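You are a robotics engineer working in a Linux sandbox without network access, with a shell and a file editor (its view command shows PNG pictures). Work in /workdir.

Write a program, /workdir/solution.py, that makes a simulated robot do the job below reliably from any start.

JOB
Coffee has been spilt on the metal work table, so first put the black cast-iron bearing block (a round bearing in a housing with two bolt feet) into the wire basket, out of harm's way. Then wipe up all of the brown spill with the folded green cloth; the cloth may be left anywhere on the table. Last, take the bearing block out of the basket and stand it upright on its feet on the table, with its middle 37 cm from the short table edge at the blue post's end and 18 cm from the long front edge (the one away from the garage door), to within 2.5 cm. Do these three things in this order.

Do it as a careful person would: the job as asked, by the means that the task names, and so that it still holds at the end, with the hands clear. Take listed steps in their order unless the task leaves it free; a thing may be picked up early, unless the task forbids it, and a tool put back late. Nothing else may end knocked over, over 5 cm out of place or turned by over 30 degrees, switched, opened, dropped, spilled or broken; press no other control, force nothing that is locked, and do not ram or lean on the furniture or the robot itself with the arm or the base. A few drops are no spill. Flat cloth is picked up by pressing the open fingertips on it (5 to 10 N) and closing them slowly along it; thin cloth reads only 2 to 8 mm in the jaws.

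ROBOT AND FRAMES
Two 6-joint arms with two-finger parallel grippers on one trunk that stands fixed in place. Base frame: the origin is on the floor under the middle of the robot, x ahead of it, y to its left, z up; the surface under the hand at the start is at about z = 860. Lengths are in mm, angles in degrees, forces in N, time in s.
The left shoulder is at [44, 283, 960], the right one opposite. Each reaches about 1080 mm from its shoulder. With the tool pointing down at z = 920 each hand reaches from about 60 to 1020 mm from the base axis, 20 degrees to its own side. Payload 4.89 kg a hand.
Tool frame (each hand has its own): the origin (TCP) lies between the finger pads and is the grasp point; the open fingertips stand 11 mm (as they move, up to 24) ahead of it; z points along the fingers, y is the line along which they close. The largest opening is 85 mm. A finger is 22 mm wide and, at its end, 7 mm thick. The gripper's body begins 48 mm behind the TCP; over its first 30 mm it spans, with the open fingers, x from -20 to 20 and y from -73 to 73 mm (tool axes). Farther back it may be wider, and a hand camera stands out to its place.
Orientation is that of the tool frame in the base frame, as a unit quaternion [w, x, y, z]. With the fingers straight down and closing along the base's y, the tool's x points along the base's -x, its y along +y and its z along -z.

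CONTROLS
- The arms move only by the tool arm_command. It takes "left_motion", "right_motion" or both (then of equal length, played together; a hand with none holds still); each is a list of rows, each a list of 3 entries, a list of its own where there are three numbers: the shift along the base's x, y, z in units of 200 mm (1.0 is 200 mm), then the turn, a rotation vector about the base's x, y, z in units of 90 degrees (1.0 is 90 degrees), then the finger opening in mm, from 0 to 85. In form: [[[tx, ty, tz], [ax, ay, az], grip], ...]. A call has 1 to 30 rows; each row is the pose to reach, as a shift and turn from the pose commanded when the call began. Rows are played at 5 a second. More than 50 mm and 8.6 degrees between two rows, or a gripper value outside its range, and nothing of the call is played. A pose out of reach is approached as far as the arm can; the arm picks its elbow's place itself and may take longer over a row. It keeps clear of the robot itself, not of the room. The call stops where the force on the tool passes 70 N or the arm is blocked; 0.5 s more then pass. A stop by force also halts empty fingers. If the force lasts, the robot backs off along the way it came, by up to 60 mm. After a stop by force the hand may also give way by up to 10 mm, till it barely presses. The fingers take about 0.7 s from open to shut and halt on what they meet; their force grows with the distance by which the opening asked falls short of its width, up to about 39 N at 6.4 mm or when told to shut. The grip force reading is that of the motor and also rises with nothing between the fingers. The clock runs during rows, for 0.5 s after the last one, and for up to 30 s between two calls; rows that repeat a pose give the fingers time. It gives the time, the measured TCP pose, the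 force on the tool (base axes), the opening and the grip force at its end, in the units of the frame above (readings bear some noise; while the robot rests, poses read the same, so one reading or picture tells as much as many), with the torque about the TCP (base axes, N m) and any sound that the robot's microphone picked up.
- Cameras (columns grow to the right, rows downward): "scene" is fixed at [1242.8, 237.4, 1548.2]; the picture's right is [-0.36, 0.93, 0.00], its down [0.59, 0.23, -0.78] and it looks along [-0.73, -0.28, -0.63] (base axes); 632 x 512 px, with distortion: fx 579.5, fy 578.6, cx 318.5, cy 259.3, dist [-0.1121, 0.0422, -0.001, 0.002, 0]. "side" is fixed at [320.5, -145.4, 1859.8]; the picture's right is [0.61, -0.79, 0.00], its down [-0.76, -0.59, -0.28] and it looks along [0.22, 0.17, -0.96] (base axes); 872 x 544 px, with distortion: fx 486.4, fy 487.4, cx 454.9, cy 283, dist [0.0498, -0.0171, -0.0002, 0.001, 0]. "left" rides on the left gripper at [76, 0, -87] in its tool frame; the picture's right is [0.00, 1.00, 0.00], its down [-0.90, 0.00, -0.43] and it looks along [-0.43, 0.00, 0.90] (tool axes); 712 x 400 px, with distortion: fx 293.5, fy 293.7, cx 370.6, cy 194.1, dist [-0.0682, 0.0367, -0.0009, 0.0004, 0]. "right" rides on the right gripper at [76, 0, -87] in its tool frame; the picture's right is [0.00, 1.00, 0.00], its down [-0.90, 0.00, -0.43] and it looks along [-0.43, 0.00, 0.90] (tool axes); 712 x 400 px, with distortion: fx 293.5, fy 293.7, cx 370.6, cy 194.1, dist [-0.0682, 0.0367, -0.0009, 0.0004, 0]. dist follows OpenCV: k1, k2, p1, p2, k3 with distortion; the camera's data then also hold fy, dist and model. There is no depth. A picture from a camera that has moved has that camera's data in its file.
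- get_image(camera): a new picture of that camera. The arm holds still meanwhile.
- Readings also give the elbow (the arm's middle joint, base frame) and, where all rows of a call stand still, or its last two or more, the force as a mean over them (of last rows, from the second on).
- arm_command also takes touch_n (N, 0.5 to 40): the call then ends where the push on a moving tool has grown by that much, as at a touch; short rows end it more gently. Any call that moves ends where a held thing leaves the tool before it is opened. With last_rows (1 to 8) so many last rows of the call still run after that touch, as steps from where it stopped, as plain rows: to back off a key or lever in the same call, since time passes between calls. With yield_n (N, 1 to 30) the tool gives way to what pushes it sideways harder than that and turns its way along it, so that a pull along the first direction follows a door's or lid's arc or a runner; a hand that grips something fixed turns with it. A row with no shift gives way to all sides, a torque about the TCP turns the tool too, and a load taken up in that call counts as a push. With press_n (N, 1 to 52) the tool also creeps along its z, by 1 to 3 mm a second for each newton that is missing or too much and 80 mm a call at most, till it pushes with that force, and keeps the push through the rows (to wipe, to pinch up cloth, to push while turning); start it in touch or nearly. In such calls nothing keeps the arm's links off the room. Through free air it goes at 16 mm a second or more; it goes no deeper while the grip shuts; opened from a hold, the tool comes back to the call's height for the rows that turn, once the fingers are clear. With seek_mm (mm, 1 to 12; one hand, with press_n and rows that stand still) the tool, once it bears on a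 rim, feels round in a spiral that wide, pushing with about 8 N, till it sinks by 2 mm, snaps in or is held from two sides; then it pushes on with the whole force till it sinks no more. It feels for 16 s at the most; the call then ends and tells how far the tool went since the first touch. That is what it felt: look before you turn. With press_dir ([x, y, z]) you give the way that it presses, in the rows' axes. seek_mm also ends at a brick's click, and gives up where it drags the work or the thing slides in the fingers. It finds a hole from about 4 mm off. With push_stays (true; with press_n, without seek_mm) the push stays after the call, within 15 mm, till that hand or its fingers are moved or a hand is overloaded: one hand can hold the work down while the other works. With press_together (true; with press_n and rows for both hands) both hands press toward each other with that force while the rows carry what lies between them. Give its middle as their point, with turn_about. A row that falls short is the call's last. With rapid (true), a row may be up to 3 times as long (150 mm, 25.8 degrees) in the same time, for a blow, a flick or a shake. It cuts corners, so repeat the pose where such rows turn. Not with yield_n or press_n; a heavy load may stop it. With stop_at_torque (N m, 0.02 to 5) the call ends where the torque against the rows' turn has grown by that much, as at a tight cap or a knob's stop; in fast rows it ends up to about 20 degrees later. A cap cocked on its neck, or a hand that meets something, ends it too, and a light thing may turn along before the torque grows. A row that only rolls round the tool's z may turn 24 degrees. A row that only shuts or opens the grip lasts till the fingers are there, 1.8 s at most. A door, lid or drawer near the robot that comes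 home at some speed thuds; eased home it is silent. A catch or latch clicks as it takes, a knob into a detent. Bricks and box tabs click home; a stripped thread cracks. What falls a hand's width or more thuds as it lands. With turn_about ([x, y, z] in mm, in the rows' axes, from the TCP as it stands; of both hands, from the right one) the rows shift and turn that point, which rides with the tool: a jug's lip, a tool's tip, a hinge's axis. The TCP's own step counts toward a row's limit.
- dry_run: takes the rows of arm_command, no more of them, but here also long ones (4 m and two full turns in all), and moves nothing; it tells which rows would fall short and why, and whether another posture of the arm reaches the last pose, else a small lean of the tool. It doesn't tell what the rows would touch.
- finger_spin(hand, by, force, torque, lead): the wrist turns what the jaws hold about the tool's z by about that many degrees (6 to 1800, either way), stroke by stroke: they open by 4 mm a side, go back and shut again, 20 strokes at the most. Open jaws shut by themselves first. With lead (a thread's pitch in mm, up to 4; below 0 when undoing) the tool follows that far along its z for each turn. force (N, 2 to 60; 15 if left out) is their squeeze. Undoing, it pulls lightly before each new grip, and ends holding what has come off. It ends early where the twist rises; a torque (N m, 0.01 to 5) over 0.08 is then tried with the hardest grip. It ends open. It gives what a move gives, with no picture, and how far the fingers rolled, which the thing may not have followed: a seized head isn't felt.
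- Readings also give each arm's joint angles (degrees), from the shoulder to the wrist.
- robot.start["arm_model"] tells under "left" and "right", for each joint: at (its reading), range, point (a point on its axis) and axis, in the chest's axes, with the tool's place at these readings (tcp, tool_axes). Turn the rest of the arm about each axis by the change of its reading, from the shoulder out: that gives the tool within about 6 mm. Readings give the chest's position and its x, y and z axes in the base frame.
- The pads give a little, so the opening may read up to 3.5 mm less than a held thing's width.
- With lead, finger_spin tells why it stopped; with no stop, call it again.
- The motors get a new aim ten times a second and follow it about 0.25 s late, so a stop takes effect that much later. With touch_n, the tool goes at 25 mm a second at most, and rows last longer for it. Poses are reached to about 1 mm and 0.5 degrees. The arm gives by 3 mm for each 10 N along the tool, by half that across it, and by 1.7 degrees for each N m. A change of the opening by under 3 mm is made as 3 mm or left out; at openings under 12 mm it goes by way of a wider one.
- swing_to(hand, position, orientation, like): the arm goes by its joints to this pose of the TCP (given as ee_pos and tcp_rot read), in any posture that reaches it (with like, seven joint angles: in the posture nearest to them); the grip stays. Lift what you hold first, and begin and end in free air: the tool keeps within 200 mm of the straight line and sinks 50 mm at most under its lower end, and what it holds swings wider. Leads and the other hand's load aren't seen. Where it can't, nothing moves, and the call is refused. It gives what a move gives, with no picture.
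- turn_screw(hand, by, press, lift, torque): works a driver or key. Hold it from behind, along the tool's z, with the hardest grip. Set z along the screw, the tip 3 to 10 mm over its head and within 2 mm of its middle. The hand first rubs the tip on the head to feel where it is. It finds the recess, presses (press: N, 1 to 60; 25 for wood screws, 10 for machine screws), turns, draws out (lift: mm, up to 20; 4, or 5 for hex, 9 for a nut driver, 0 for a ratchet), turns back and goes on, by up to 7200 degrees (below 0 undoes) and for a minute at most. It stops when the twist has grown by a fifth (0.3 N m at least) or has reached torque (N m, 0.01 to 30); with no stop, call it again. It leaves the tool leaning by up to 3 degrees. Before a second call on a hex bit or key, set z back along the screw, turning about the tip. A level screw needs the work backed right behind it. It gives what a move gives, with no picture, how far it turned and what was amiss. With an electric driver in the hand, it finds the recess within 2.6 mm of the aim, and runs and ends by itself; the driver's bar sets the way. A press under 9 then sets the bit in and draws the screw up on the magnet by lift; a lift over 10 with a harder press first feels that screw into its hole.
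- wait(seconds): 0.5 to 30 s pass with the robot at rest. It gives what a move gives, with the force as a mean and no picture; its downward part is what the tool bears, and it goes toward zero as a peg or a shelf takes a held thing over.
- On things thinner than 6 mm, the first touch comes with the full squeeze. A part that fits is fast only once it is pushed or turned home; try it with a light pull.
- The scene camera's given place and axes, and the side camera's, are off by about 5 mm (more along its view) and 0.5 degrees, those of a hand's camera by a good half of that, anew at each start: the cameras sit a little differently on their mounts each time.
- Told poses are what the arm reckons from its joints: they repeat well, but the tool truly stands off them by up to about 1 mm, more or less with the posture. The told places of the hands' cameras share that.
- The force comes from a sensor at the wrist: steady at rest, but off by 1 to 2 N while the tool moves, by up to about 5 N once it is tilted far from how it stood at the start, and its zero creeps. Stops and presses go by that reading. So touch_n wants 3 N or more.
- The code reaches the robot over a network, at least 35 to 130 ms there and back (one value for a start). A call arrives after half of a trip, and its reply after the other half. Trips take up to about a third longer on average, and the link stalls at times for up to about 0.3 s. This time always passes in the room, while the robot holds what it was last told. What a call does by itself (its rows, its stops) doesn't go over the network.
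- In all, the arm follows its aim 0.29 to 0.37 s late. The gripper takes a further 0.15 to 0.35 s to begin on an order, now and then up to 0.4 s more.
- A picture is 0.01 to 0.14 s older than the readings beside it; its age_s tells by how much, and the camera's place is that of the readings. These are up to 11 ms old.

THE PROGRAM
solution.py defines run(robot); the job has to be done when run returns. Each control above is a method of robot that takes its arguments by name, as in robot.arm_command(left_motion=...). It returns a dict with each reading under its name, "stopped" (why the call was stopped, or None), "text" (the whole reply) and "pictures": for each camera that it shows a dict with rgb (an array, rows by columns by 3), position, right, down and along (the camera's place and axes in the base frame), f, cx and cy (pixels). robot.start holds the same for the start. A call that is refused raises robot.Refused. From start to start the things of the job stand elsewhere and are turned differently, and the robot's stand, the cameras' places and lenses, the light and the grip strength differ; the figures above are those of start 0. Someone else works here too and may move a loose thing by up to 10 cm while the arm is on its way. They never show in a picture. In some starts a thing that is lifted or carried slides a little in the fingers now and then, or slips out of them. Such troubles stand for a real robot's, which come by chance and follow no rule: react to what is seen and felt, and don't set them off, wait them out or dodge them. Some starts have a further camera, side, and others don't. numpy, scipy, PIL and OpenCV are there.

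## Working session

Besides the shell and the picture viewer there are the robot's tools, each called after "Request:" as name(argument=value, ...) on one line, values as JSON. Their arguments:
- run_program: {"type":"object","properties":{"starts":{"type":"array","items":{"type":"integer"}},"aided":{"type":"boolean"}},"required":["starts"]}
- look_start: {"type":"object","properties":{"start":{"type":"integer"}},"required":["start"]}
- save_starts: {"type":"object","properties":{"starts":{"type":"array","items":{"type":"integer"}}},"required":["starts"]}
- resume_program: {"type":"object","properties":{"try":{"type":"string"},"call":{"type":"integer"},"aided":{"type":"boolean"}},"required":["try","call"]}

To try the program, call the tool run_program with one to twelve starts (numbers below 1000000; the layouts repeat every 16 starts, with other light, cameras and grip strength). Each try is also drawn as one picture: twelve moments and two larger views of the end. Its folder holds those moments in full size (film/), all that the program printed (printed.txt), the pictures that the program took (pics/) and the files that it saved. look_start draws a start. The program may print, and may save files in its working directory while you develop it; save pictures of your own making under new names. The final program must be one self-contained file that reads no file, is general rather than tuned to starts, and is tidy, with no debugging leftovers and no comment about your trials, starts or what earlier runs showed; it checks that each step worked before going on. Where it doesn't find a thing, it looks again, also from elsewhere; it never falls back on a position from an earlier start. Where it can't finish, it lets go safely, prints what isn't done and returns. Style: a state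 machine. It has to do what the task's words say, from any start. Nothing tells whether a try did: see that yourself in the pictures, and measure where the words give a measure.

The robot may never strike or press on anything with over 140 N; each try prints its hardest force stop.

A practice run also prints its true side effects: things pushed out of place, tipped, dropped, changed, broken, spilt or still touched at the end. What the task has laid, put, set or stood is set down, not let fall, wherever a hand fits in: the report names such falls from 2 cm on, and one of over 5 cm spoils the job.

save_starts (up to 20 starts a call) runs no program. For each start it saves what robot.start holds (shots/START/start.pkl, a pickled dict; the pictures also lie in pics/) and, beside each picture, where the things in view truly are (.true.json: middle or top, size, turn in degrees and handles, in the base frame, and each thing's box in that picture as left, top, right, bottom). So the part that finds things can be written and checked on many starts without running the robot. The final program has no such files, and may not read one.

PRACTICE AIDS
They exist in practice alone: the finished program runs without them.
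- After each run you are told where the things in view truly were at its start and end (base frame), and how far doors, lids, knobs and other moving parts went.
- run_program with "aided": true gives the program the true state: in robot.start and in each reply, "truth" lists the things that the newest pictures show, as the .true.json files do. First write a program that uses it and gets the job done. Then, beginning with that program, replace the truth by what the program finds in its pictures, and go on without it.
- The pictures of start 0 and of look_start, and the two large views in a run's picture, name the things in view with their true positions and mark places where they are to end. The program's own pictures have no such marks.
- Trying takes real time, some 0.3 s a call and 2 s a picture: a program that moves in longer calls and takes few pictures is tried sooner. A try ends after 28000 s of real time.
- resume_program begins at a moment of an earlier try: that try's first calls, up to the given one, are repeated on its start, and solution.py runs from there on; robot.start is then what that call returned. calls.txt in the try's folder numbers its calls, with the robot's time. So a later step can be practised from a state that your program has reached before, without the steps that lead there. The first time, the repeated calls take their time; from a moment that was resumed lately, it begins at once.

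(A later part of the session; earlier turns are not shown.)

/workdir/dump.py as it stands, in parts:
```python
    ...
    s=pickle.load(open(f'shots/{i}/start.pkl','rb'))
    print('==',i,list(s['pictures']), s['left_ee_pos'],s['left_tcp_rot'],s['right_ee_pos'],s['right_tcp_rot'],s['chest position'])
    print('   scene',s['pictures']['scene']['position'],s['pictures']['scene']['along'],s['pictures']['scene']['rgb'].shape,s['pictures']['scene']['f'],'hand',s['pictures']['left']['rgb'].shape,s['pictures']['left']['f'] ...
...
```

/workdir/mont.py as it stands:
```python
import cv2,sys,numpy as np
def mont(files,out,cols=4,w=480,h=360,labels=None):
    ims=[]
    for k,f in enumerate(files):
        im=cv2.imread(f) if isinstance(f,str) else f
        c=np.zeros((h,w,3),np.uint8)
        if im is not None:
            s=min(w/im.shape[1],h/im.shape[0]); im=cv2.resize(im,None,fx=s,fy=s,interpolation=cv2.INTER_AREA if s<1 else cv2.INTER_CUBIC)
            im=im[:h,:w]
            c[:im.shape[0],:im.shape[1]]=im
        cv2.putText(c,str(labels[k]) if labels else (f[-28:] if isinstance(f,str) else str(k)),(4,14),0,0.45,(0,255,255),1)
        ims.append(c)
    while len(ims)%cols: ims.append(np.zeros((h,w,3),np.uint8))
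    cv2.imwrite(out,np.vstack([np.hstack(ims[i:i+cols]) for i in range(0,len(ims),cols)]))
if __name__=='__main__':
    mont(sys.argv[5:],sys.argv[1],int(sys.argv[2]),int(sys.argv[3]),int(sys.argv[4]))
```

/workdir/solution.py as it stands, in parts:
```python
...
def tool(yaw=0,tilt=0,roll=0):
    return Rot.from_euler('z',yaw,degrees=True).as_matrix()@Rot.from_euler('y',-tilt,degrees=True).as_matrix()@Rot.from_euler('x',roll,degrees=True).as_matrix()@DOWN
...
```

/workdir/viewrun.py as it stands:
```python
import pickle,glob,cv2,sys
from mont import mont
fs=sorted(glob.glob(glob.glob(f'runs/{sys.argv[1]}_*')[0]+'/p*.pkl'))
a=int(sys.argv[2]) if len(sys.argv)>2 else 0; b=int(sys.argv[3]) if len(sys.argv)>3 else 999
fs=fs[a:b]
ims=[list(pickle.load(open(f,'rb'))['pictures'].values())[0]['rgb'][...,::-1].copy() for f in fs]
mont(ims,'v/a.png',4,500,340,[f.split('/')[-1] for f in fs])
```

Request:
run_program(starts=[14], aided=true)

```text
start 14: the program ran to its end; ended at 45 s after 32 calls; force stops 0; side effects: none; picture: runs/008_start14/film.png
truly, at the start (base frame, mm): black pillow block bearing middle [856.0, -2.0, 893.0], turned -90.0 degrees; wire parts basket top [561.0, -244.0, 874.0], turned -146.0 degrees; folded cleaning cloth middle [642.0, 251.0, 870.0], turned 60.0 degrees; table front strip top [575.0, -420.0, 860.0], turned -90.0 degrees; wire parts basket middle [561.0, -244.0, 960.0], turned -146.0 degrees; split coupling cover middle [860.0, 276.0, 892.0], turned -90.0 degrees; dark v-belt sheave middle [855.0, 152.0, 872.0], turned -90.0 degrees
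truly, at the end (base frame, mm): black pillow block bearing middle [856.0, -2.0, 893.0], turned -90.0 degrees; wire parts basket top [561.0, -244.0, 874.0], turned -146.0 degrees; folded cleaning cloth middle [646.0, 282.0, 870.0], turned 63.0 degrees; table front strip top [575.0, -420.0, 860.0], turned -90.0 degrees; dark v-belt sheave middle [855.0, 152.0, 872.0], turned -90.0 degrees; split coupling cover middle [860.0, 276.0, 892.0], turned -90.0 degrees; bearing inner ring middle [854.0, -2.0, 892.0], turned to 0.0 degrees (shut 0.0, open 360.0); wire parts basket middle [561.0, -244.0, 960.0], turned -146.0 degrees; polished stepped shaft middle [922.0, 126.0, 873.0], turned -90.0 degrees; long puller jaw middle [978.0, 135.0, 868.0], turned to -0.0 degrees (shut -4.0, open 45.0)
truly, parts that move: bearing inner ring turns from 0 (shut) to 360 (open) degrees: 0 at the start, 0 to 0 on the way, 0 at the end; long puller jaw turns from -4 (shut) to 45 (open) degrees: -0 at the start, -0 to -0 on the way, -0 at the end; short puller jaw turns from -4 (shut) to 45 (open) degrees: -0 at the start, -0 to -0 on the way, -0 at the end; puller forcing screw turns from 0 (shut) to 6912 (open) degrees: 1440 at the start, 1440 to 1440 on the way, 1440 at the end
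0 [642, 251, 870] [161.0, 168.0, 20.0] 60.0 0 [860.0, 880.0] tcp [ 503.7  246.  1090.5] w 85.1 0.1 F [0.1, 0.5, 0.3] 
0 [642, 251, 870] [161.0, 168.0, 20.0] 60.0 0 [860.0, 880.0] tcp [ 642.5  251.1 1049.8] w 85.1 0.2 F [-0.8, 0.9, -0.3] 
0 [642, 251, 870] [161.0, 168.0, 20.0] 60.0 0 [860.0, 880.0] tcp [641.3 251.5 910.2] w 85.1 0.0 F [0.3, 0.8, -1.0] 
touch [642, 251, 870] [161.0, 168.0, 20.0] 60.0 0 [860.0, 880.0] tcp [642.  250.3 890.6] w 85.1 0.0 F [-0.6, 0.1, 0.2] stopped in row 7 (left hand): the force on the tool changed by as much
pinch [642, 252, 867] [161.0, 168.0, 20.0] 59.0 0 [857.0, 877.0] tcp [641.5 250.4 897.5] w 0.0 0.1 F [-0.7, 0.1, 7.9] 
pinch [642, 252, 867] [161.0, 168.0, 20.0] 59.0 0 [857.0, 877.0] tcp [641.5 250.4 897.5] w 0.0 0.1 F [-0.7, 0.1, 7.9] 
lift [642, 253, 870] [161.0, 168.0, 20.0] 59.0 0 [860.0, 880.0] tcp [641.8 251.2 914.1] w 0.0 29.4 F [0.4, 1.3, -0.5] stopped in row 4 (left hand): the held thing left the tool; the comman
lift [642, 253, 870] [161.0, 168.0, 20.0] 59.0 0 [860.0, 880.0] tcp [641.8 251.2 914.1] w 0.0 29.4 F [0.4, 1.3, -0.5] stopped in row 4 (left hand): the held thing left the tool; the comman
down [642, 253, 869] [161.0, 168.0, 20.0] 59.0 0 [859.0, 879.0] tcp [640.7 250.5 901.8] w 0.0 26.3 F [0.4, 0.7, 0.7] stopped in row 6 (left hand): the force on the tool changed by as much
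drag [646, 203, 867] [161.0, 168.0, 20.0] 56.0 0 [857.0, 877.0] tcp [642.5 191.9 897.1] w 0.0 25.9 F [-0.3, 4.0, 8.7] 
drag [647, 143, 867] [161.0, 168.0, 20.0] 55.0 0 [857.0, 877.0] tcp [642.6 131.4 897.1] w 0.0 25.7 F [-0.2, 5.0, 9.2] 
drag [647, 85, 867] [161.0, 168.0, 20.0] 58.0 0 [857.0, 877.0] tcp [642.4  70.5 897.1] w 0.0 25.8 F [-1.1, 4.7, 8.9] 
back [646, 143, 867] [161.0, 168.0, 20.0] 61.0 0 [857.0, 877.0] tcp [642.1 128.7 897. ] w 0.0 26.2 F [-1.2, -3.7, 11.0] 
back [646, 203, 867] [161.0, 168.0, 20.0] 60.0 0 [857.0, 877.0] tcp [641.6 188.8 897. ] w 0.0 25.7 F [-0.2, -3.2, 9.7] 
back [646, 263, 867] [161.0, 168.0, 20.0] 63.0 0 [857.0, 877.0] tcp [642.2 248.6 897.2] w 0.0 26.4 F [-1.8, -3.3, 9.7] 
end [646, 282, 870] [161.0, 168.0, 20.0] 63.0 0 [860.0, 880.0] tcp [ 591.3  151.  1070.7] w 60.4 0.0 F [-0.7, 1.1, -0.7]
```

```bash
cd /workdir; python3 viewrun.py 008 3 16
```

```text
(no output)
```

View /workdir/v/a.png

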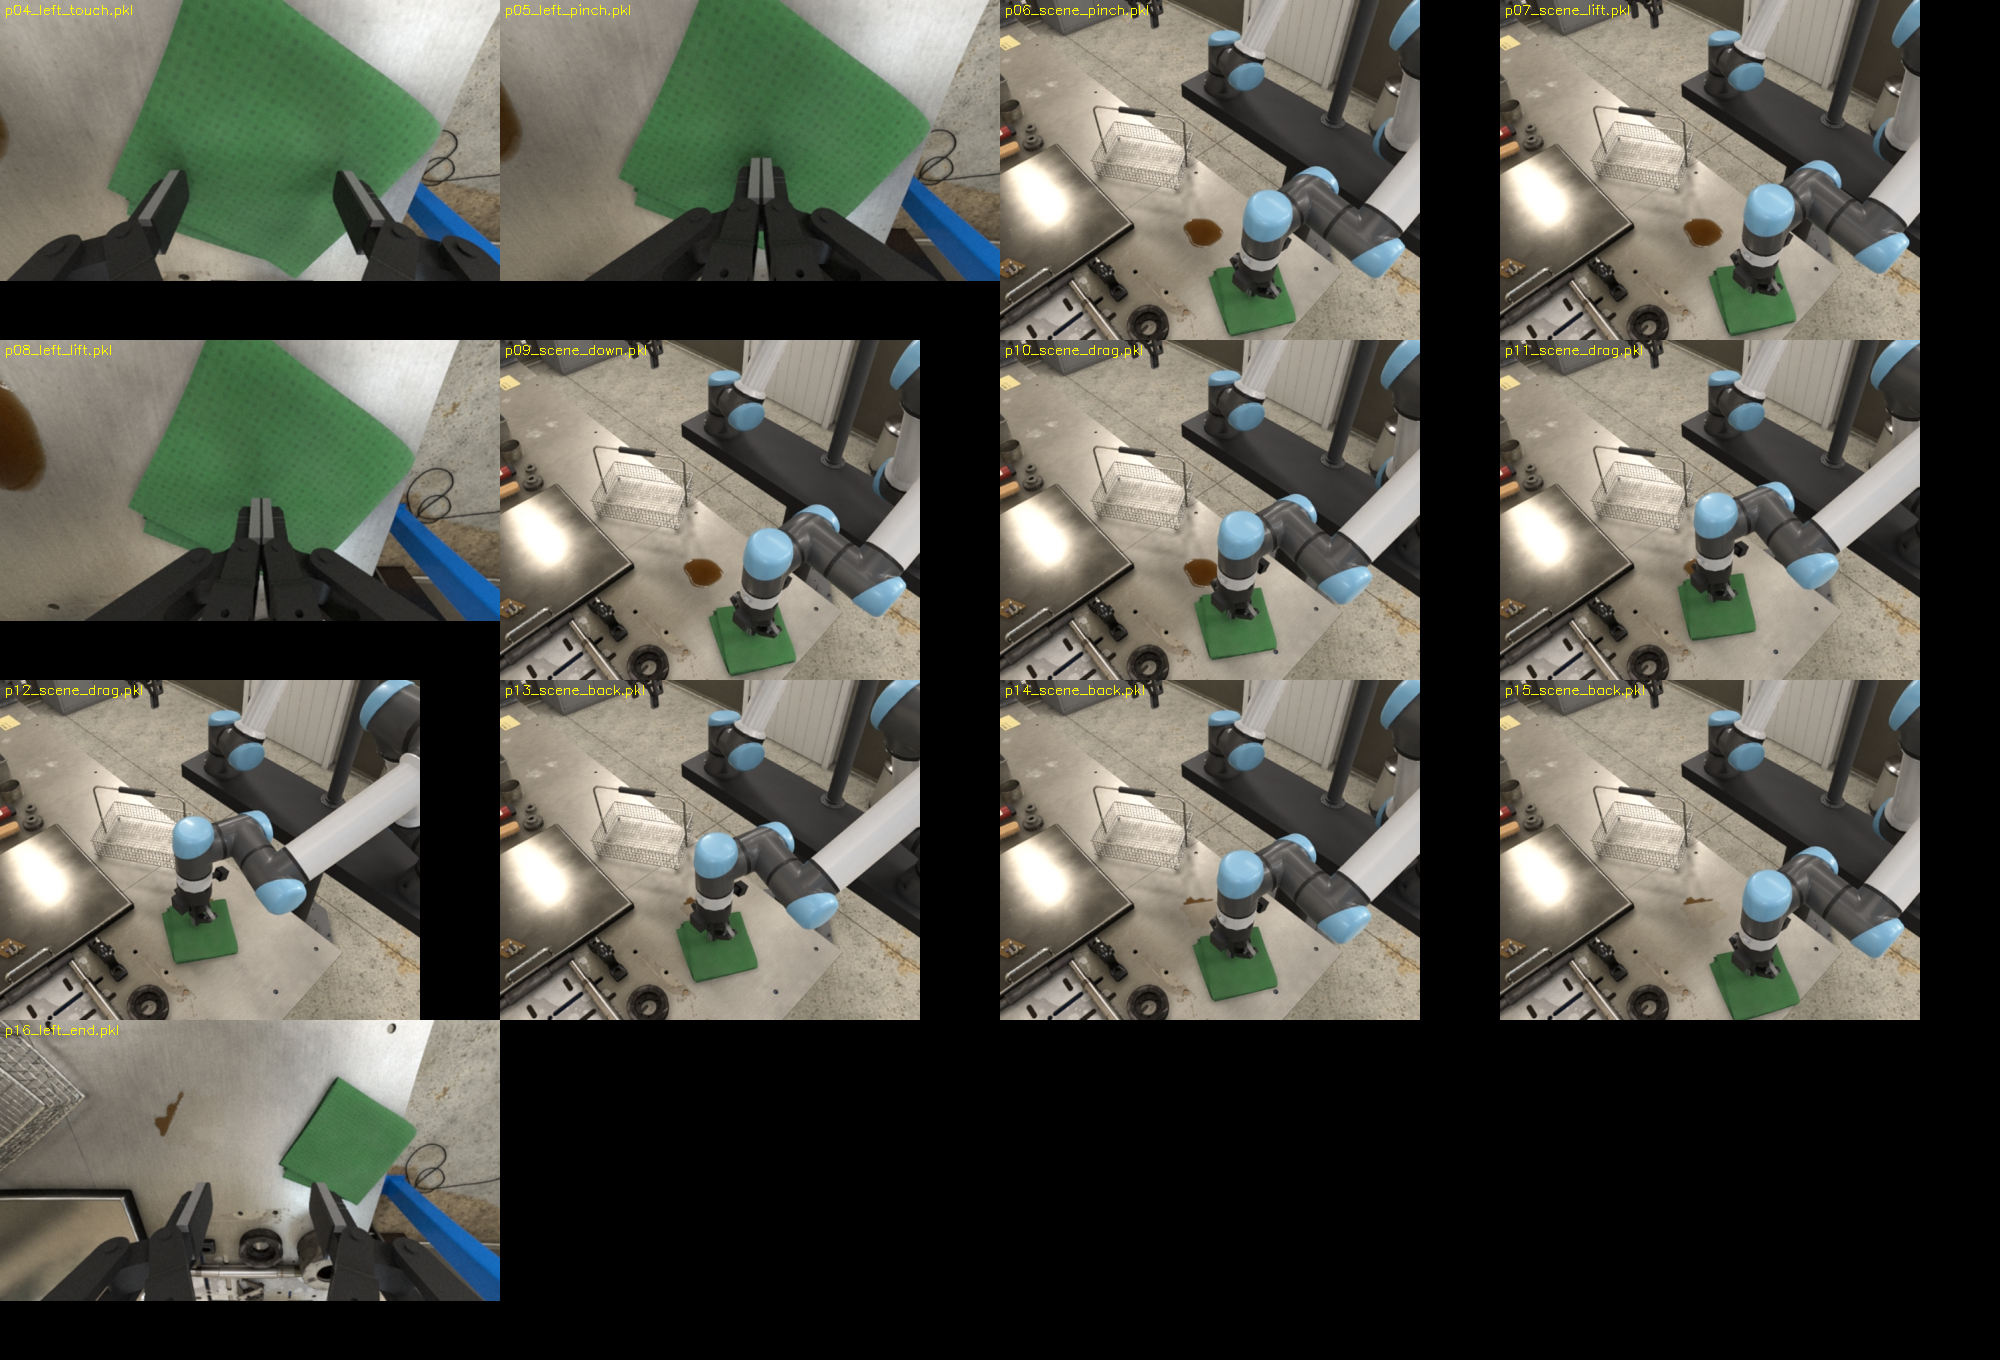

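```bash
cd /workdir
mkdir -p src; cat > src/a_base.py <<'E'
"""Stow the bearing block in the basket, wipe up the coffee, then stand the block on its spot.

The job runs as a state machine (class Job). Things are found by fitting models of their shapes
to the camera pictures, and the block's way is planned around the basket's walls and bail.
Lengths are in mm, angles in degrees, poses are 4 x 4 matrices in the base frame.
"""
import cv2
import numpy as np
from scipy import ndimage
from scipy.sparse import coo_matrix
from scipy.sparse.csgraph import dijkstra
from scipy.spatial.transform import Rotation

HANDS = ("right", "left")
UP = np.array([0.0, 0.0, 1.0])
TABLE_Z = 860.0


# ---------------------------------------------------------------- poses

def turn(vector):
    """Rotation matrix (or matrices) of a rotation vector in degrees."""
    return Rotation.from_rotvec(np.array(vector, float), degrees=True).as_matrix()


def turn_between(a, b):
    """Rotation vector, in the base's axes, that takes pose a's orientation to pose b's."""
    change = b[..., :3, :3] @ np.swapaxes(a[..., :3, :3], -1, -2)
    return Rotation.from_matrix(change).as_rotvec(degrees=True)


def pose(position=(0, 0, 0), rotation=np.eye(3)):
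    position, rotation = np.asarray(position, float), np.asarray(rotation, float)
    out = np.zeros(np.broadcast_shapes(position.shape[:-1], rotation.shape[:-2]) + (4, 4))
    out[..., :3, :3], out[..., :3, 3], out[..., 3, 3] = rotation, position, 1.0
    return out


def apply(frame, points):
    return np.asarray(points, float) @ np.swapaxes(frame[..., :3, :3], -1, -2) + frame[..., None, :3, 3]


def to_local(frame, points):
    return (np.asarray(points, float) - frame[:3, 3]) @ frame[:3, :3]


def shifted(frame, offset):
    return pose(frame[..., :3, 3] + offset, frame[..., :3, :3])


def backed(tool, distance):
    """The tool drawn back along its fingers."""
    return shifted(tool, -distance * tool[..., :3, 2])


def distance(a, b):
    return float(np.linalg.norm(a[:3, 3] - b[:3, 3]))


def angle(a, b):
    return float(np.linalg.norm(turn_between(a, b)))


def heading(vector):
    return float(np.degrees(np.arctan2(vector[1], vector[0])))


def between(a, b, step, turn_step):
    """Poses on the straight way from a (left out) to b."""
    count = int(max(1, np.ceil(distance(a, b) / step), np.ceil(angle(a, b) / turn_step)))
    share = np.arange(1, count + 1)[:, None] / count
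    return pose(a[:3, 3] + share * (b[:3, 3] - a[:3, 3]), turn(share * turn_between(a, b)) @ a[:3, :3])


def along_way(poses, step=8.0, turn_step=4.0):
    """Closely spaced poses through the given ones."""
    legs = [between(a, b, step, turn_step) for a, b in zip(poses[:-1], poses[1:])]
    return np.concatenate([np.array(poses[:1])] + legs)


def tool_turn(yaw, lean):
    """Fingers down, then leant so that they point toward the heading yaw, the camera trailing."""
    return turn(yaw * UP) @ turn([0, -lean, 0]) @ np.diag([-1.0, 1.0, -1.0])


# ---------------------------------------------------------------- the robot's body

def tip_reach(opening):
    """How far the fingertips stand ahead of the TCP."""
    return float(np.sqrt(57.5 ** 2 - (opening / 2 - 5.5) ** 2) - 33.0)


def finger_balls(opening):
    """The two finger pads as balls (x, y, z, radius) in the tool frame."""
    tip = tip_reach(opening)
    return np.array([(x, side * (opening / 2 + 4), tip - back, 5.0)
                     for side in (-1, 1) for x in (-6, 6) for back in (5, 15, 26)])


def palm_balls(opening):
    """The rest of the hand as balls; the camera's own comes last."""
    tip, half, balls = tip_reach(opening), opening / 2, []
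    for side in (-1, 1):
        knuckle, crank = np.array([half + 22, tip - 50]), np.array([55 + 0.08 * opening, -64 - 0.2 * opening])
        balls += [(0, side * (half + 11), tip - 36, 11), (0, side * 22, -70, 20), (0, side * 30, -92, 20)]
        balls += [(0, side * y, z, 13) for y, z in np.linspace(knuckle, crank, 3)]
        balls += [(x, side * y, z, 10) for x in (-9, 9)
                  for y, z in np.linspace([half + 7, tip - 47], [half / 2 + 10, -54], 2)]
        balls += [(-41, side * 6, z, 15) for z in (-96, -110)]
    balls += [(0, 0, z, 39) for z in (-128, -155, -185, -215)] + [(0, 0, -255, 48)]
    return np.array(balls + [(52, 0, -116, 9), (66, 0, -111, 9), (86, 0, -100, 19)], float)


class Arm:
    """Closed-form kinematics of one arm with its elbow up, from the robot's own arm model."""

    def __init__(self, start, hand):
        model = start["arm_model"][hand]
        points, across = np.array(model["point"]), np.array(model["axis"][1])
        tcp, fingers = np.array(model["tcp"]), np.array(model["tool_axes"][2])

        def in_plane(a, b):
            return np.linalg.norm(np.cross(b - a, across))

        self.base = points[0] + start["chest position"]
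        self.upper, self.fore = in_plane(points[1], points[3]), in_plane(points[3], points[4])
        self.offset = float((points[0] - points[5]) @ across)
        self.tool = float((tcp - points[5]) @ fingers)
        self.link = float(np.linalg.norm(tcp - self.tool * fingers - points[5]))
        self.roll_limit = min(abs(limit) for limit in model["range"][6])

    def solve(self, tools):
        """For tool poses: the reach to spare (below 0 if a joint is at its end), the wrist's roll, arm balls."""
        fingers = tools[..., :3, 2]
        wrist = tools[..., :3, 3] - self.tool * fingers
        ray = wrist - self.base
        radius = np.maximum(np.hypot(ray[..., 0], ray[..., 1]), 200.0)
        swing = np.arctan2(ray[..., 1], ray[..., 0]) + np.arcsin(self.offset / radius)
        ahead = np.stack([np.cos(swing), np.sin(swing), 0 * swing], -1)
        across = np.cross(UP, ahead)
        link = np.cross(across, fingers)
        bend = np.linalg.norm(link, axis=-1)
        link = link / np.maximum(bend, 1e-6)[..., None]
        joint = wrist + self.link * link
        out, high = np.sum((joint - self.base) * ahead, -1), joint[..., 2] - self.base[2]
        span = np.hypot(out, high)
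        roll = np.degrees(np.arctan2(np.sum(tools[..., :3, 1] * link, -1), np.sum(tools[..., :3, 0] * link, -1)))
        spare = np.minimum.reduce([self.upper + self.fore - span, span - 230, out - 120,
                                   4 * (self.roll_limit - np.abs(roll)), 200 * (bend - 0.4)])
        cosine = (span ** 2 + self.upper ** 2 - self.fore ** 2) / (2 * span * self.upper)
        lift = (np.arctan2(high, out) + np.arccos(np.clip(cosine, -1, 1)))[..., None]
        elbow = self.base + self.upper * (np.cos(lift) * ahead + np.sin(lift) * UP)
        end = joint + self.offset * across
        centres = [joint, (joint + end) / 2] + [end + share * (elbow - end) for share in np.linspace(0, 1, 6)]
        return spare, roll, np.stack(centres, -2)


ARM_RADIUS = 50.0
CAMERA_AT = np.array([76.0, 0.0, -87.0])
CAMERA_TILT = 25.5


def camera_pose(place, yaw, pitch):
    """The tool pose that puts its camera at a place, looking pitch degrees ahead of straight down."""
    rotation = tool_turn(yaw, pitch - CAMERA_TILT)
    return pose(np.asarray(place, float) - rotation @ CAMERA_AT, rotation)


def aimed_pose(target, far, yaw, pitch):
    """The tool pose whose camera looks at a target from that far."""
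    sight = turn(yaw * UP) @ turn([0, -pitch, 0]) @ -UP
    return camera_pose(target - far * sight, yaw, pitch)


E
cat > dev_collect.py <<'E'
import pickle
def run(robot):
    last=[robot.start]
    def cur(h):
        q=last[0][h+'_tcp_rot']; return pose(last[0][h+'_ee_pos'],Rotation.from_quat(q[1:]+q[:1]).as_matrix())
    arms={h:Arm(robot.start,h) for h in HANDS}
    def go(h,T):
        for _ in range(3):
            a=cur(h); W=between(a,T,45,8)
            rows=[[list((w[:3,3]-a[:3,3])/200),list(turn_between(a,w)/90),85] for w in W[:30]]
            last[0]=robot.arm_command(**{h+'_motion':rows})
            if len(W)<=30: break
        sp,roll,balls=arms[h].solve(cur(h))
        log.append((h,distance(cur(h),T),float(sp),float(roll),last[0][h+'_joint angles'],balls[-1],last[0][h+'_elbow']))
    shots={}; log=[]
    def snap(c,tag):
        r=robot.get_image(camera=c); shots[tag]=dict(pic=r['pictures'][c],truth=r['truth'],cam=c,state={k:v for k,v in last[0].items() if k not in('pictures','truth')})
    for h in HANDS:
        a=cur(h); go(h,shifted(a,[0,0,max(1,1200-a[2,3])]))
    go('right',camera_pose([530,-380,1400],0,14)); snap('right','R1')
    go('left',camera_pose([560,260,1330],0,8)); snap('left','L1')
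    go('right',camera_pose([560,-170,1380],0,14)); snap('right','R2')
    go('right',camera_pose([400,-450,1330],0,25))
    go('left',camera_pose([600,90,1280],0,14)); snap('left','L2')
    B=np.array([t['centre'] for t in robot.start['truth'] if t['name']=='black pillow block bearing'][0])
    go('left',aimed_pose(B,300,0,35)); snap('left','B1')
    go('left',aimed_pose(B,280,-70,45)); snap('left','B2')
    T=pose(B,tool_turn(-90,40)); go('left',backed(T,110)); snap('left','B3'); snap('scene','S')
    pickle.dump(dict(shots=shots,log=log,start=robot.start),open('data.pkl','wb'))
E
cat src/a_base.py dev_collect.py > solution.py
```

```text
(no output)
```

Request:
run_program(starts=[18,19,20,22,23,27,31,41], aided=true)

```text
start 18: the program ran to its end; ended at 17 s after 18 calls; force stops 0; side effects: folded cloth was laid on the spill, not wiped over it; picture: runs/009_start18/film.png
truly, at the start (base frame, mm): black pillow block bearing middle [923.0, 63.0, 893.0], turned -90.0 degrees; wire parts basket top [620.0, -210.0, 874.0], turned 0.0 degrees; folded cleaning cloth middle [665.0, 301.0, 870.0], turned -14.0 degrees; table front strip top [625.0, -370.0, 860.0], turned -90.0 degrees; wire parts basket middle [620.0, -210.0, 960.0], turned 0.0 degrees
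truly, at the end (base frame, mm): black pillow block bearing middle [923.0, 63.0, 893.0], turned -90.0 degrees; wire parts basket top [620.0, -210.0, 874.0], turned 0.0 degrees; folded cleaning cloth middle [665.0, 301.0, 870.0], turned -14.0 degrees; table front strip top [625.0, -370.0, 860.0], turned -90.0 degrees; bearing inner ring middle [921.0, 63.0, 892.0], turned to 0.0 degrees (shut 0.0, open 360.0); polished stepped shaft middle [972.0, 177.0, 873.0], turned -90.0 degrees; dark v-belt sheave middle [904.0, 202.0, 872.0], turned -90.0 degrees; long puller jaw middle [1028.0, 185.0, 868.0], turned to -0.0 degrees (shut -4.0, open 45.0); short puller jaw middle [1049.0, 153.0, 868.0], turned to -0.0 degrees (shut -4.0, open 45.0); two-jaw gear puller middle [1066.0, 183.0, 871.0], turned -146.0 degrees; split coupling cover middle [910.0, 326.0, 892.0], turned -90.0 degrees; puller forcing screw middle [1107.0, 211.0, 868.0], turned to 1440.0 degrees (shut 0.0, open 6912.0); corroded stub shaft middle [1065.0, -11.0, 874.0], turned -90.0 degrees; toothed timing pulley middle [1178.0, 137.0, 873.0], turned -90.0 degrees; flanged chain sprocket middle [1173.0, 219.0, 887.0], turned -90.0 degrees; bright flanged hub middle [1182.0, 52.0, 886.0], turned -90.0 degrees
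truly, parts that move: bearing inner ring turns from 0 (shut) to 360 (open) degrees: 0 at the start, 0 to 0 on the way, 0 at the end; long puller jaw turns from -4 (shut) to 45 (open) degrees: -0 at the start, -0 to -0 on the way, -0 at the end; short puller jaw turns from -4 (shut) to 45 (open) degrees: -0 at the start, -0 to -0 on the way, -0 at the end; puller forcing screw turns from 0 (shut) to 6912 (open) degrees: 1440 at the start, 1440 to 1440 on the way, 1440 at the end; puller screw point slides from 0 (shut) to 24 (open) mm: 5 at the start, 5 to 5 on the way, 5 at the end

start 19: the program ran to its end; ended at 20 s after 18 calls; force stops 0; side effects: folded cloth was laid on the spill, not wiped over it; picture: runs/009_start19/film.png
truly, at the start (base frame, mm): black pillow block bearing middle [923.0, 13.0, 893.0], turned -90.0 degrees; wire parts basket top [601.0, -245.0, 874.0], turned -63.0 degrees; folded cleaning cloth middle [711.0, 227.0, 870.0], turned 143.0 degrees; table front strip top [625.0, -420.0, 860.0], turned -90.0 degrees; wire parts basket middle [601.0, -245.0, 960.0], turned -63.0 degrees
truly, at the end (base frame, mm): black pillow block bearing middle [923.0, 13.0, 893.0], turned -90.0 degrees; wire parts basket top [601.0, -245.0, 874.0], turned -63.0 degrees; folded cleaning cloth middle [711.0, 227.0, 870.0], turned 143.0 degrees; table front strip top [625.0, -420.0, 860.0], turned -90.0 degrees; bearing inner ring middle [921.0, 13.0, 892.0], turned to 0.0 degrees (shut 0.0, open 360.0); polished stepped shaft middle [972.0, 126.0, 873.0], turned -90.0 degrees; dark v-belt sheave middle [905.0, 152.0, 872.0], turned -90.0 degrees; long puller jaw middle [1028.0, 135.0, 868.0], turned to -0.0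 degrees (shut -4.0, open 45.0); short puller jaw middle [1049.0, 103.0, 868.0], turned to -0.0 degrees (shut -4.0, open 45.0); puller screw point middle [1053.0, 124.0, 868.0], slid to 5.0 (shut 0.0, open 24.0); two-jaw gear puller middle [1066.0, 133.0, 871.0], turned -146.0 degrees; split coupling cover middle [910.0, 276.0, 892.0], turned -90.0 degrees; puller forcing screw middle [1107.0, 161.0, 868.0], turned to 1440.0 degrees (shut 0.0, open 6912.0); corroded stub shaft middle [1065.0, -61.0, 874.0], turned -90.0 degrees; toothed timing pulley middle [1178.0, 87.0, 873.0], turned -90.0 degrees; flanged chain sprocket middle [1174.0, 169.0, 887.0], turned -90.0 degrees
truly, parts that move: bearing inner ring turns from 0 (shut) to 360 (open) degrees: 0 at the start, 0 to 0 on the way, 0 at the end; long puller jaw turns from -4 (shut) to 45 (open) degrees: -0 at the start, -0 to -0 on the way, -0 at the end; short puller jaw turns from -4 (shut) to 45 (open) degrees: -0 at the start, -0 to -0 on the way, -0 at the end; puller forcing screw turns from 0 (shut) to 6912 (open) degrees: 1440 at the start, 1440 to 1440 on the way, 1440 at the end; puller screw point slides from 0 (shut) to 24 (open) mm: 5 at the start, 5 to 5 on the way, 5 at the end

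start 20: the program ran to its end; ended at 18 s after 18 calls; force stops 0; side effects: folded cloth was laid on the spill, not wiped over it; picture: runs/009_start20/film.png
truly, at the start (base frame, mm): black pillow block bearing middle [807.0, -18.0, 893.0], turned -90.0 degrees; wire parts basket top [506.0, -307.0, 874.0], turned -85.0 degrees; folded cleaning cloth middle [577.0, 215.0, 870.0], turned -77.0 degrees; table front strip top [525.0, -470.0, 860.0], turned -90.0 degrees; wire parts basket middle [506.0, -307.0, 960.0], turned -85.0 degrees; steel spur gear middle [725.0, -605.0, 874.0], turned -90.0 degrees; split coupling cover middle [810.0, 226.0, 892.0], turned -90.0 degrees; stainless tank lid middle [950.0, -332.0, 891.0], turned -90.0 degrees; dark v-belt sheave middle [805.0, 102.0, 872.0], turned -90.0 degrees; scrubbing brush middle [815.0, -615.0, 877.0], turned -8.0 degrees; brass terminal plate middle [969.0, -221.0, 894.0], turned -90.0 degrees; set-screw shaft collar middle [700.0, -680.0, 867.0], turned -90.0 degrees; bearing inner ring middle [805.0, -18.0, 892.0], turned to 0.0 degrees (shut 0.0, open 360.0); flanged bronze bush middle [1012.0, -234.0, 896.0], turned -82.0 degrees
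truly, at the end (base frame, mm): black pillow block bearing middle [807.0, -18.0, 893.0], turned -90.0 degrees; wire parts basket top [506.0, -307.0, 874.0], turned -85.0 degrees; folded cleaning cloth middle [577.0, 215.0, 870.0], turned -77.0 degrees; table front strip top [525.0, -470.0, 860.0], turned -90.0 degrees; bearing inner ring middle [805.0, -18.0, 892.0], turned to 0.0 degrees (shut 0.0, open 360.0); dark v-belt sheave middle [805.0, 102.0, 872.0], turned -90.0 degrees; polished stepped shaft middle [872.0, 76.0, 873.0], turned -90.0 degrees; long puller jaw middle [928.0, 85.0, 868.0], turned to -0.0 degrees (shut -4.0, open 45.0); short puller jaw middle [949.0, 53.0, 868.0], turned to -0.0 degrees (shut -4.0, open 45.0); puller screw point middle [953.0, 74.0, 868.0], slid to 5.0 (shut 0.0, open 24.0); split coupling cover middle [810.0, 226.0, 892.0], turned -90.0 degrees; two-jaw gear puller middle [966.0, 83.0, 871.0], turned -146.0 degrees; puller forcing screw middle [1007.0, 111.0, 868.0], turned to 1440.0 degrees (shut 0.0, open 6912.0); corroded stub shaft middle [965.0, -111.0, 874.0], turned -90.0 degrees; flanged chain sprocket middle [1074.0, 119.0, 887.0], turned -90.0 degrees; toothed timing pulley middle [1078.0, 37.0, 873.0], turned -90.0 degrees
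truly, parts that move: bearing inner ring turns from 0 (shut) to 360 (open) degrees: 0 at the start, 0 to 0 on the way, 0 at the end; long puller jaw turns from -4 (shut) to 45 (open) degrees: -0 at the start, -0 to -0 on the way, -0 at the end; short puller jaw turns from -4 (shut) to 45 (open) degrees: -0 at the start, -0 to -0 on the way, -0 at the end; puller forcing screw turns from 0 (shut) to 6912 (open) degrees: 1440 at the start, 1440 to 1440 on the way, 1440 at the end; puller screw point slides from 0 (shut) to 24 (open) mm: 5 at the start, 5 to 5 on the way, 5 at the end

start 22: the program ran to its end; ended at 22 s after 18 calls; force stops 0; side effects: folded cloth was laid on the spill, not wiped over it; picture: runs/009_start22/film.png
truly, at the start (base frame, mm): black pillow block bearing middle [923.0, 13.0, 893.0], turned -90.0 degrees; wire parts basket top [590.0, -239.0, 868.0], turned 94.0 degrees; folded cleaning cloth middle [715.0, 227.0, 870.0], turned -16.0 degrees; table front strip top [625.0, -420.0, 860.0], turned -90.0 degrees; wire parts basket middle [586.0, -239.0, 954.0], turned 94.0 degrees
truly, at the end (base frame, mm): black pillow block bearing middle [923.0, 13.0, 893.0], turned -90.0 degrees; wire parts basket top [590.0, -239.0, 868.0], turned 94.0 degrees; folded cleaning cloth middle [715.0, 227.0, 870.0], turned -16.0 degrees; table front strip top [625.0, -420.0, 860.0], turned -90.0 degrees; bearing inner ring middle [921.0, 13.0, 892.0], turned to 0.0 degrees (shut 0.0, open 360.0); polished stepped shaft middle [972.0, 126.0, 873.0], turned -90.0 degrees; dark v-belt sheave middle [905.0, 152.0, 872.0], turned -90.0 degrees; long puller jaw middle [1028.0, 135.0, 868.0], turned to -0.0 degrees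 (shut -4.0, open 45.0); short puller jaw middle [1049.0, 103.0, 868.0], turned to -0.0 degrees (shut -4.0, open 45.0); puller screw point middle [1053.0, 124.0, 868.0], slid to 5.0 (shut 0.0, open 24.0); two-jaw gear puller middle [1066.0, 133.0, 871.0], turned -146.0 degrees; split coupling cover middle [910.0, 276.0, 892.0], turned -90.0 degrees; puller forcing screw middle [1107.0, 161.0, 868.0], turned to 1440.0 degrees (shut 0.0, open 6912.0); corroded stub shaft middle [1065.0, -61.0, 874.0], turned -90.0 degrees; toothed timing pulley middle [1178.0, 87.0, 873.0], turned -90.0 degrees; bright flanged hub middle [1182.0, 2.0, 886.0], turned -90.0 degrees
truly, parts that move: bearing inner ring turns from 0 (shut) to 360 (open) degrees: 0 at the start, 0 to 0 on the way, 0 at the end; long puller jaw turns from -4 (shut) to 45 (open) degrees: -0 at the start, -0 to -0 on the way, -0 at the end; short puller jaw turns from -4 (shut) to 45 (open) degrees: -0 at the start, -0 to -0 on the way, -0 at the end; puller forcing screw turns from 0 (shut) to 6912 (open) degrees: 1440 at the start, 1440 to 1440 on the way, 1440 at the end; puller screw point slides from 0 (shut) to 24 (open) mm: 5 at the start, 5 to 5 on the way, 5 at the end

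start 23: the program ran to its end; ended at 22 s after 18 calls; force stops 0; side effects: folded cloth was laid on the spill, not wiped over it; picture: runs/009_start23/film.png
truly, at the start (base frame, mm): black pillow block bearing middle [873.0, 63.0, 893.0], turned -90.0 degrees; wire parts basket top [541.0, -201.0, 874.0], turned -24.0 degrees; folded cleaning cloth middle [567.0, 279.0, 870.0], turned 130.0 degrees; table front strip top [575.0, -370.0, 860.0], turned -90.0 degrees; wire parts basket middle [541.0, -201.0, 960.0], turned -24.0 degrees; split coupling cover middle [860.0, 326.0, 892.0], turned -90.0 degrees; dark v-belt sheave middle [854.0, 202.0, 872.0], turned -90.0 degrees
truly, at the end (base frame, mm): black pillow block bearing middle [873.0, 63.0, 893.0], turned -90.0 degrees; wire parts basket top [541.0, -201.0, 874.0], turned -24.0 degrees; folded cleaning cloth middle [567.0, 279.0, 870.0], turned 130.0 degrees; table front strip top [575.0, -370.0, 860.0], turned -90.0 degrees; bearing inner ring middle [871.0, 63.0, 892.0], turned to 0.0 degrees (shut 0.0, open 360.0); polished stepped shaft middle [922.0, 177.0, 873.0], turned -90.0 degrees; dark v-belt sheave middle [854.0, 202.0, 872.0], turned -90.0 degrees; long puller jaw middle [978.0, 185.0, 868.0], turned to -0.0 degrees (shut -4.0, open 45.0); short puller jaw middle [999.0, 153.0, 868.0], turned to -0.0 degrees (shut -4.0, open 45.0); puller screw point middle [1003.0, 174.0, 868.0], slid to 5.0 (shut 0.0, open 24.0); two-jaw gear puller middle [1016.0, 183.0, 871.0], turned -146.0 degrees; split coupling cover middle [860.0, 326.0, 892.0], turned -90.0 degrees; puller forcing screw middle [1057.0, 211.0, 868.0], turned to 1440.0 degrees (shut 0.0, open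 6912.0); corroded stub shaft middle [1015.0, -11.0, 874.0], turned -90.0 degrees; toothed timing pulley middle [1128.0, 137.0, 873.0], turned -90.0 degrees; flanged chain sprocket middle [1123.0, 219.0, 887.0], turned -90.0 degrees
truly, parts that move: bearing inner ring turns from 0 (shut) to 360 (open) degrees: 0 at the start, 0 to 0 on the way, 0 at the end; long puller jaw turns from -4 (shut) to 45 (open) degrees: -0 at the start, -0 to -0 on the way, -0 at the end; short puller jaw turns from -4 (shut) to 45 (open) degrees: -0 at the start, -0 to -0 on the way, -0 at the end; puller forcing screw turns from 0 (shut) to 6912 (open) degrees: 1440 at the start, 1440 to 1440 on the way, 1440 at the end; puller screw point slides from 0 (shut) to 24 (open) mm: 5 at the start, 5 to 5 on the way, 5 at the end

start 27: the program ran to its end; ended at 21 s after 18 calls; force stops 0; side effects: folded cloth was laid on the spill, not wiped over it; picture: runs/009_start27/film.png
truly, at the start (base frame, mm): black pillow block bearing middle [873.0, 13.0, 893.0], turned -90.0 degrees; wire parts basket top [536.0, -246.0, 874.0], turned 13.0 degrees; folded cleaning cloth middle [653.0, 267.0, 870.0], turned -84.0 degrees; table front strip top [575.0, -420.0, 860.0], turned -90.0 degrees; wire parts basket middle [536.0, -246.0, 960.0], turned 13.0 degrees
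truly, at the end (base frame, mm): black pillow block bearing middle [873.0, 13.0, 893.0], turned -90.0 degrees; wire parts basket top [536.0, -246.0, 874.0], turned 13.0 degrees; folded cleaning cloth middle [653.0, 267.0, 870.0], turned -84.0 degrees; table front strip top [575.0, -420.0, 860.0], turned -90.0 degrees; bearing inner ring middle [871.0, 13.0, 892.0], turned to 0.0 degrees (shut 0.0, open 360.0); polished stepped shaft middle [922.0, 127.0, 873.0], turned -90.0 degrees; dark v-belt sheave middle [854.0, 152.0, 872.0], turned -90.0 degrees; long puller jaw middle [978.0, 135.0, 868.0], turned to -0.0 degrees (shut -4.0, open 45.0); short puller jaw middle [999.0, 103.0, 868.0], turned to -0.0 degrees (shut -4.0, open 45.0); puller screw point middle [1003.0, 124.0, 868.0], slid to 5.0 (shut 0.0, open 24.0); two-jaw gear puller middle [1016.0, 133.0, 871.0], turned -146.0 degrees; split coupling cover middle [860.0, 276.0, 892.0], turned -90.0 degrees; puller forcing screw middle [1057.0, 161.0, 868.0], turned to 1440.0 degrees (shut 0.0, open 6912.0); corroded stub shaft middle [1015.0, -61.0, 874.0], turned -90.0 degrees; toothed timing pulley middle [1128.0, 87.0, 873.0], turned -90.0 degrees; flanged chain sprocket middle [1123.0, 169.0, 887.0], turned -90.0 degrees
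truly, parts that move: bearing inner ring turns from 0 (shut) to 360 (open) degrees: 0 at the start, 0 to 0 on the way, 0 at the end; long puller jaw turns from -4 (shut) to 45 (open) degrees: -0 at the start, -0 to -0 on the way, -0 at the end; short puller jaw turns from -4 (shut) to 45 (open) degrees: -0 at the start, -0 to -0 on the way, -0 at the end; puller forcing screw turns from 0 (shut) to 6912 (open) degrees: 1440 at the start, 1440 to 1440 on the way, 1440 at the end; puller screw point slides from 0 (shut) to 24 (open) mm: 5 at the start, 5 to 5 on the way, 5 at the end

start 31: the program ran to its end; ended at 20 s after 18 calls; force stops 0; side effects: folded cloth was laid on the spill, not wiped over it; picture: runs/009_start31/film.png
truly, at the start (base frame, mm): black pillow block bearing middle [813.0, 77.0, 893.0], turned -90.0 degrees; wire parts basket top [515.0, -198.0, 874.0], turned -25.0 degrees; folded cleaning cloth middle [596.0, 319.0, 870.0], turned 115.0 degrees; table front strip top [525.0, -370.0, 860.0], turned -90.0 degrees; wire parts basket middle [515.0, -198.0, 960.0], turned -25.0 degrees; split coupling cover middle [810.0, 326.0, 892.0], turned -90.0 degrees; dark v-belt sheave middle [805.0, 202.0, 872.0], turned -90.0 degrees; steel spur gear middle [725.0, -505.0, 874.0], turned -90.0 degrees; scrubbing brush middle [815.0, -515.0, 877.0], turned -8.0 degrees; stainless tank lid middle [950.0, -232.0, 891.0], turned -90.0 degrees; polished stepped shaft middle [872.0, 176.0, 873.0], turned -90.0 degrees; set-screw shaft collar middle [700.0, -580.0, 867.0], turned -90.0 degrees; bearing inner ring middle [811.0, 77.0, 892.0], turned to 0.0 degrees (shut 0.0, open 360.0); brass terminal plate middle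 [969.0, -121.0, 894.0], turned -90.0 degrees
truly, at the end (base frame, mm): black pillow block bearing middle [813.0, 77.0, 893.0], turned -90.0 degrees; wire parts basket top [515.0, -198.0, 874.0], turned -25.0 degrees; folded cleaning cloth middle [596.0, 319.0, 870.0], turned 115.0 degrees; table front strip top [525.0, -370.0, 860.0], turned -90.0 degrees; bearing inner ring middle [811.0, 77.0, 892.0], turned to 0.0 degrees (shut 0.0, open 360.0); dark v-belt sheave middle [805.0, 202.0, 872.0], turned -90.0 degrees; polished stepped shaft middle [872.0, 176.0, 873.0], turned -90.0 degrees; long puller jaw middle [928.0, 185.0, 868.0], turned to -0.0 degrees (shut -4.0, open 45.0); short puller jaw middle [949.0, 153.0, 868.0], turned to -0.0 degrees (shut -4.0, open 45.0); puller screw point middle [953.0, 174.0, 868.0], slid to 5.0 (shut 0.0, open 24.0); two-jaw gear puller middle [966.0, 183.0, 871.0], turned -146.0 degrees; split coupling cover middle [810.0, 326.0, 892.0], turned -90.0 degrees; puller forcing screw middle [1007.0, 211.0, 868.0], turned to 1440.0 degrees (shut 0.0, open 6912.0); corroded stub shaft middle [965.0, -11.0, 874.0], turned -90.0 degrees; toothed timing pulley middle [1078.0, 137.0, 873.0], turned -90.0 degrees; flanged chain sprocket middle [1074.0, 219.0, 887.0], turned -90.0 degrees
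truly, parts that move: bearing inner ring turns from 0 (shut) to 360 (open) degrees: 0 at the start, 0 to 0 on the way, 0 at the end; long puller jaw turns from -4 (shut) to 45 (open) degrees: -0 at the start, -0 to -0 on the way, -0 at the end; short puller jaw turns from -4 (shut) to 45 (open) degrees: -0 at the start, -0 to -0 on the way, -0 at the end; puller forcing screw turns from 0 (shut) to 6912 (open) degrees: 1440 at the start, 1440 to 1440 on the way, 1440 at the end; puller screw point slides from 0 (shut) to 24 (open) mm: 5 at the start, 5 to 5 on the way, 5 at the end

start 41: the program ran to its end; ended at 20 s after 18 calls; force stops 0; side effects: folded cloth was laid on the spill, not wiped over it; picture: runs/009_start41/film.png
truly, at the start (base frame, mm): black pillow block bearing middle [873.0, 63.0, 893.0], turned -90.0 degrees; wire parts basket top [553.0, -220.0, 874.0], turned -76.0 degrees; folded cleaning cloth middle [632.0, 287.0, 870.0], turned 101.0 degrees; table front strip top [575.0, -370.0, 860.0], turned -90.0 degrees; wire parts basket middle [553.0, -220.0, 960.0], turned -76.0 degrees; split coupling cover middle [860.0, 326.0, 892.0], turned -90.0 degrees; dark v-belt sheave middle [855.0, 202.0, 872.0], turned -90.0 degrees
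truly, at the end (base frame, mm): black pillow block bearing middle [873.0, 63.0, 893.0], turned -90.0 degrees; wire parts basket top [553.0, -220.0, 874.0], turned -76.0 degrees; folded cleaning cloth middle [632.0, 287.0, 870.0], turned 101.0 degrees; table front strip top [575.0, -370.0, 860.0], turned -90.0 degrees; bearing inner ring middle [871.0, 63.0, 892.0], turned to 0.0 degrees (shut 0.0, open 360.0); polished stepped shaft middle [922.0, 176.0, 873.0], turned -90.0 degrees; dark v-belt sheave middle [855.0, 202.0, 872.0], turned -90.0 degrees; long puller jaw middle [978.0, 185.0, 868.0], turned to -0.0 degrees (shut -4.0, open 45.0); short puller jaw middle [999.0, 153.0, 868.0], turned to -0.0 degrees (shut -4.0, open 45.0); puller screw point middle [1003.0, 174.0, 868.0], slid to 5.0 (shut 0.0, open 24.0); two-jaw gear puller middle [1016.0, 183.0, 871.0], turned -146.0 degrees; split coupling cover middle [860.0, 326.0, 892.0], turned -90.0 degrees; puller forcing screw middle [1057.0, 211.0, 868.0], turned to 1440.0 degrees (shut 0.0, open 6912.0); corroded stub shaft middle [1015.0, -11.0, 874.0], turned -90.0 degrees; toothed timing pulley middle [1128.0, 137.0, 873.0], turned -90.0 degrees; flanged chain sprocket middle [1124.0, 219.0, 887.0], turned -90.0 degrees
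truly, parts that move: bearing inner ring turns from 0 (shut) to 360 (open) degrees: 0 at the start, 0 to 0 on the way, 0 at the end; long puller jaw turns from -4 (shut) to 45 (open) degrees: -0 at the start, -0 to -0 on the way, -0 at the end; short puller jaw turns from -4 (shut) to 45 (open) degrees: -0 at the start, -0 to -0 on the way, -0 at the end; puller forcing screw turns from 0 (shut) to 6912 (open) degrees: 1440 at the start, 1440 to 1440 on the way, 1440 at the end; puller screw point slides from 0 (shut) to 24 (open) mm: 5 at the start, 5 to 5 on the way, 5 at the end
```

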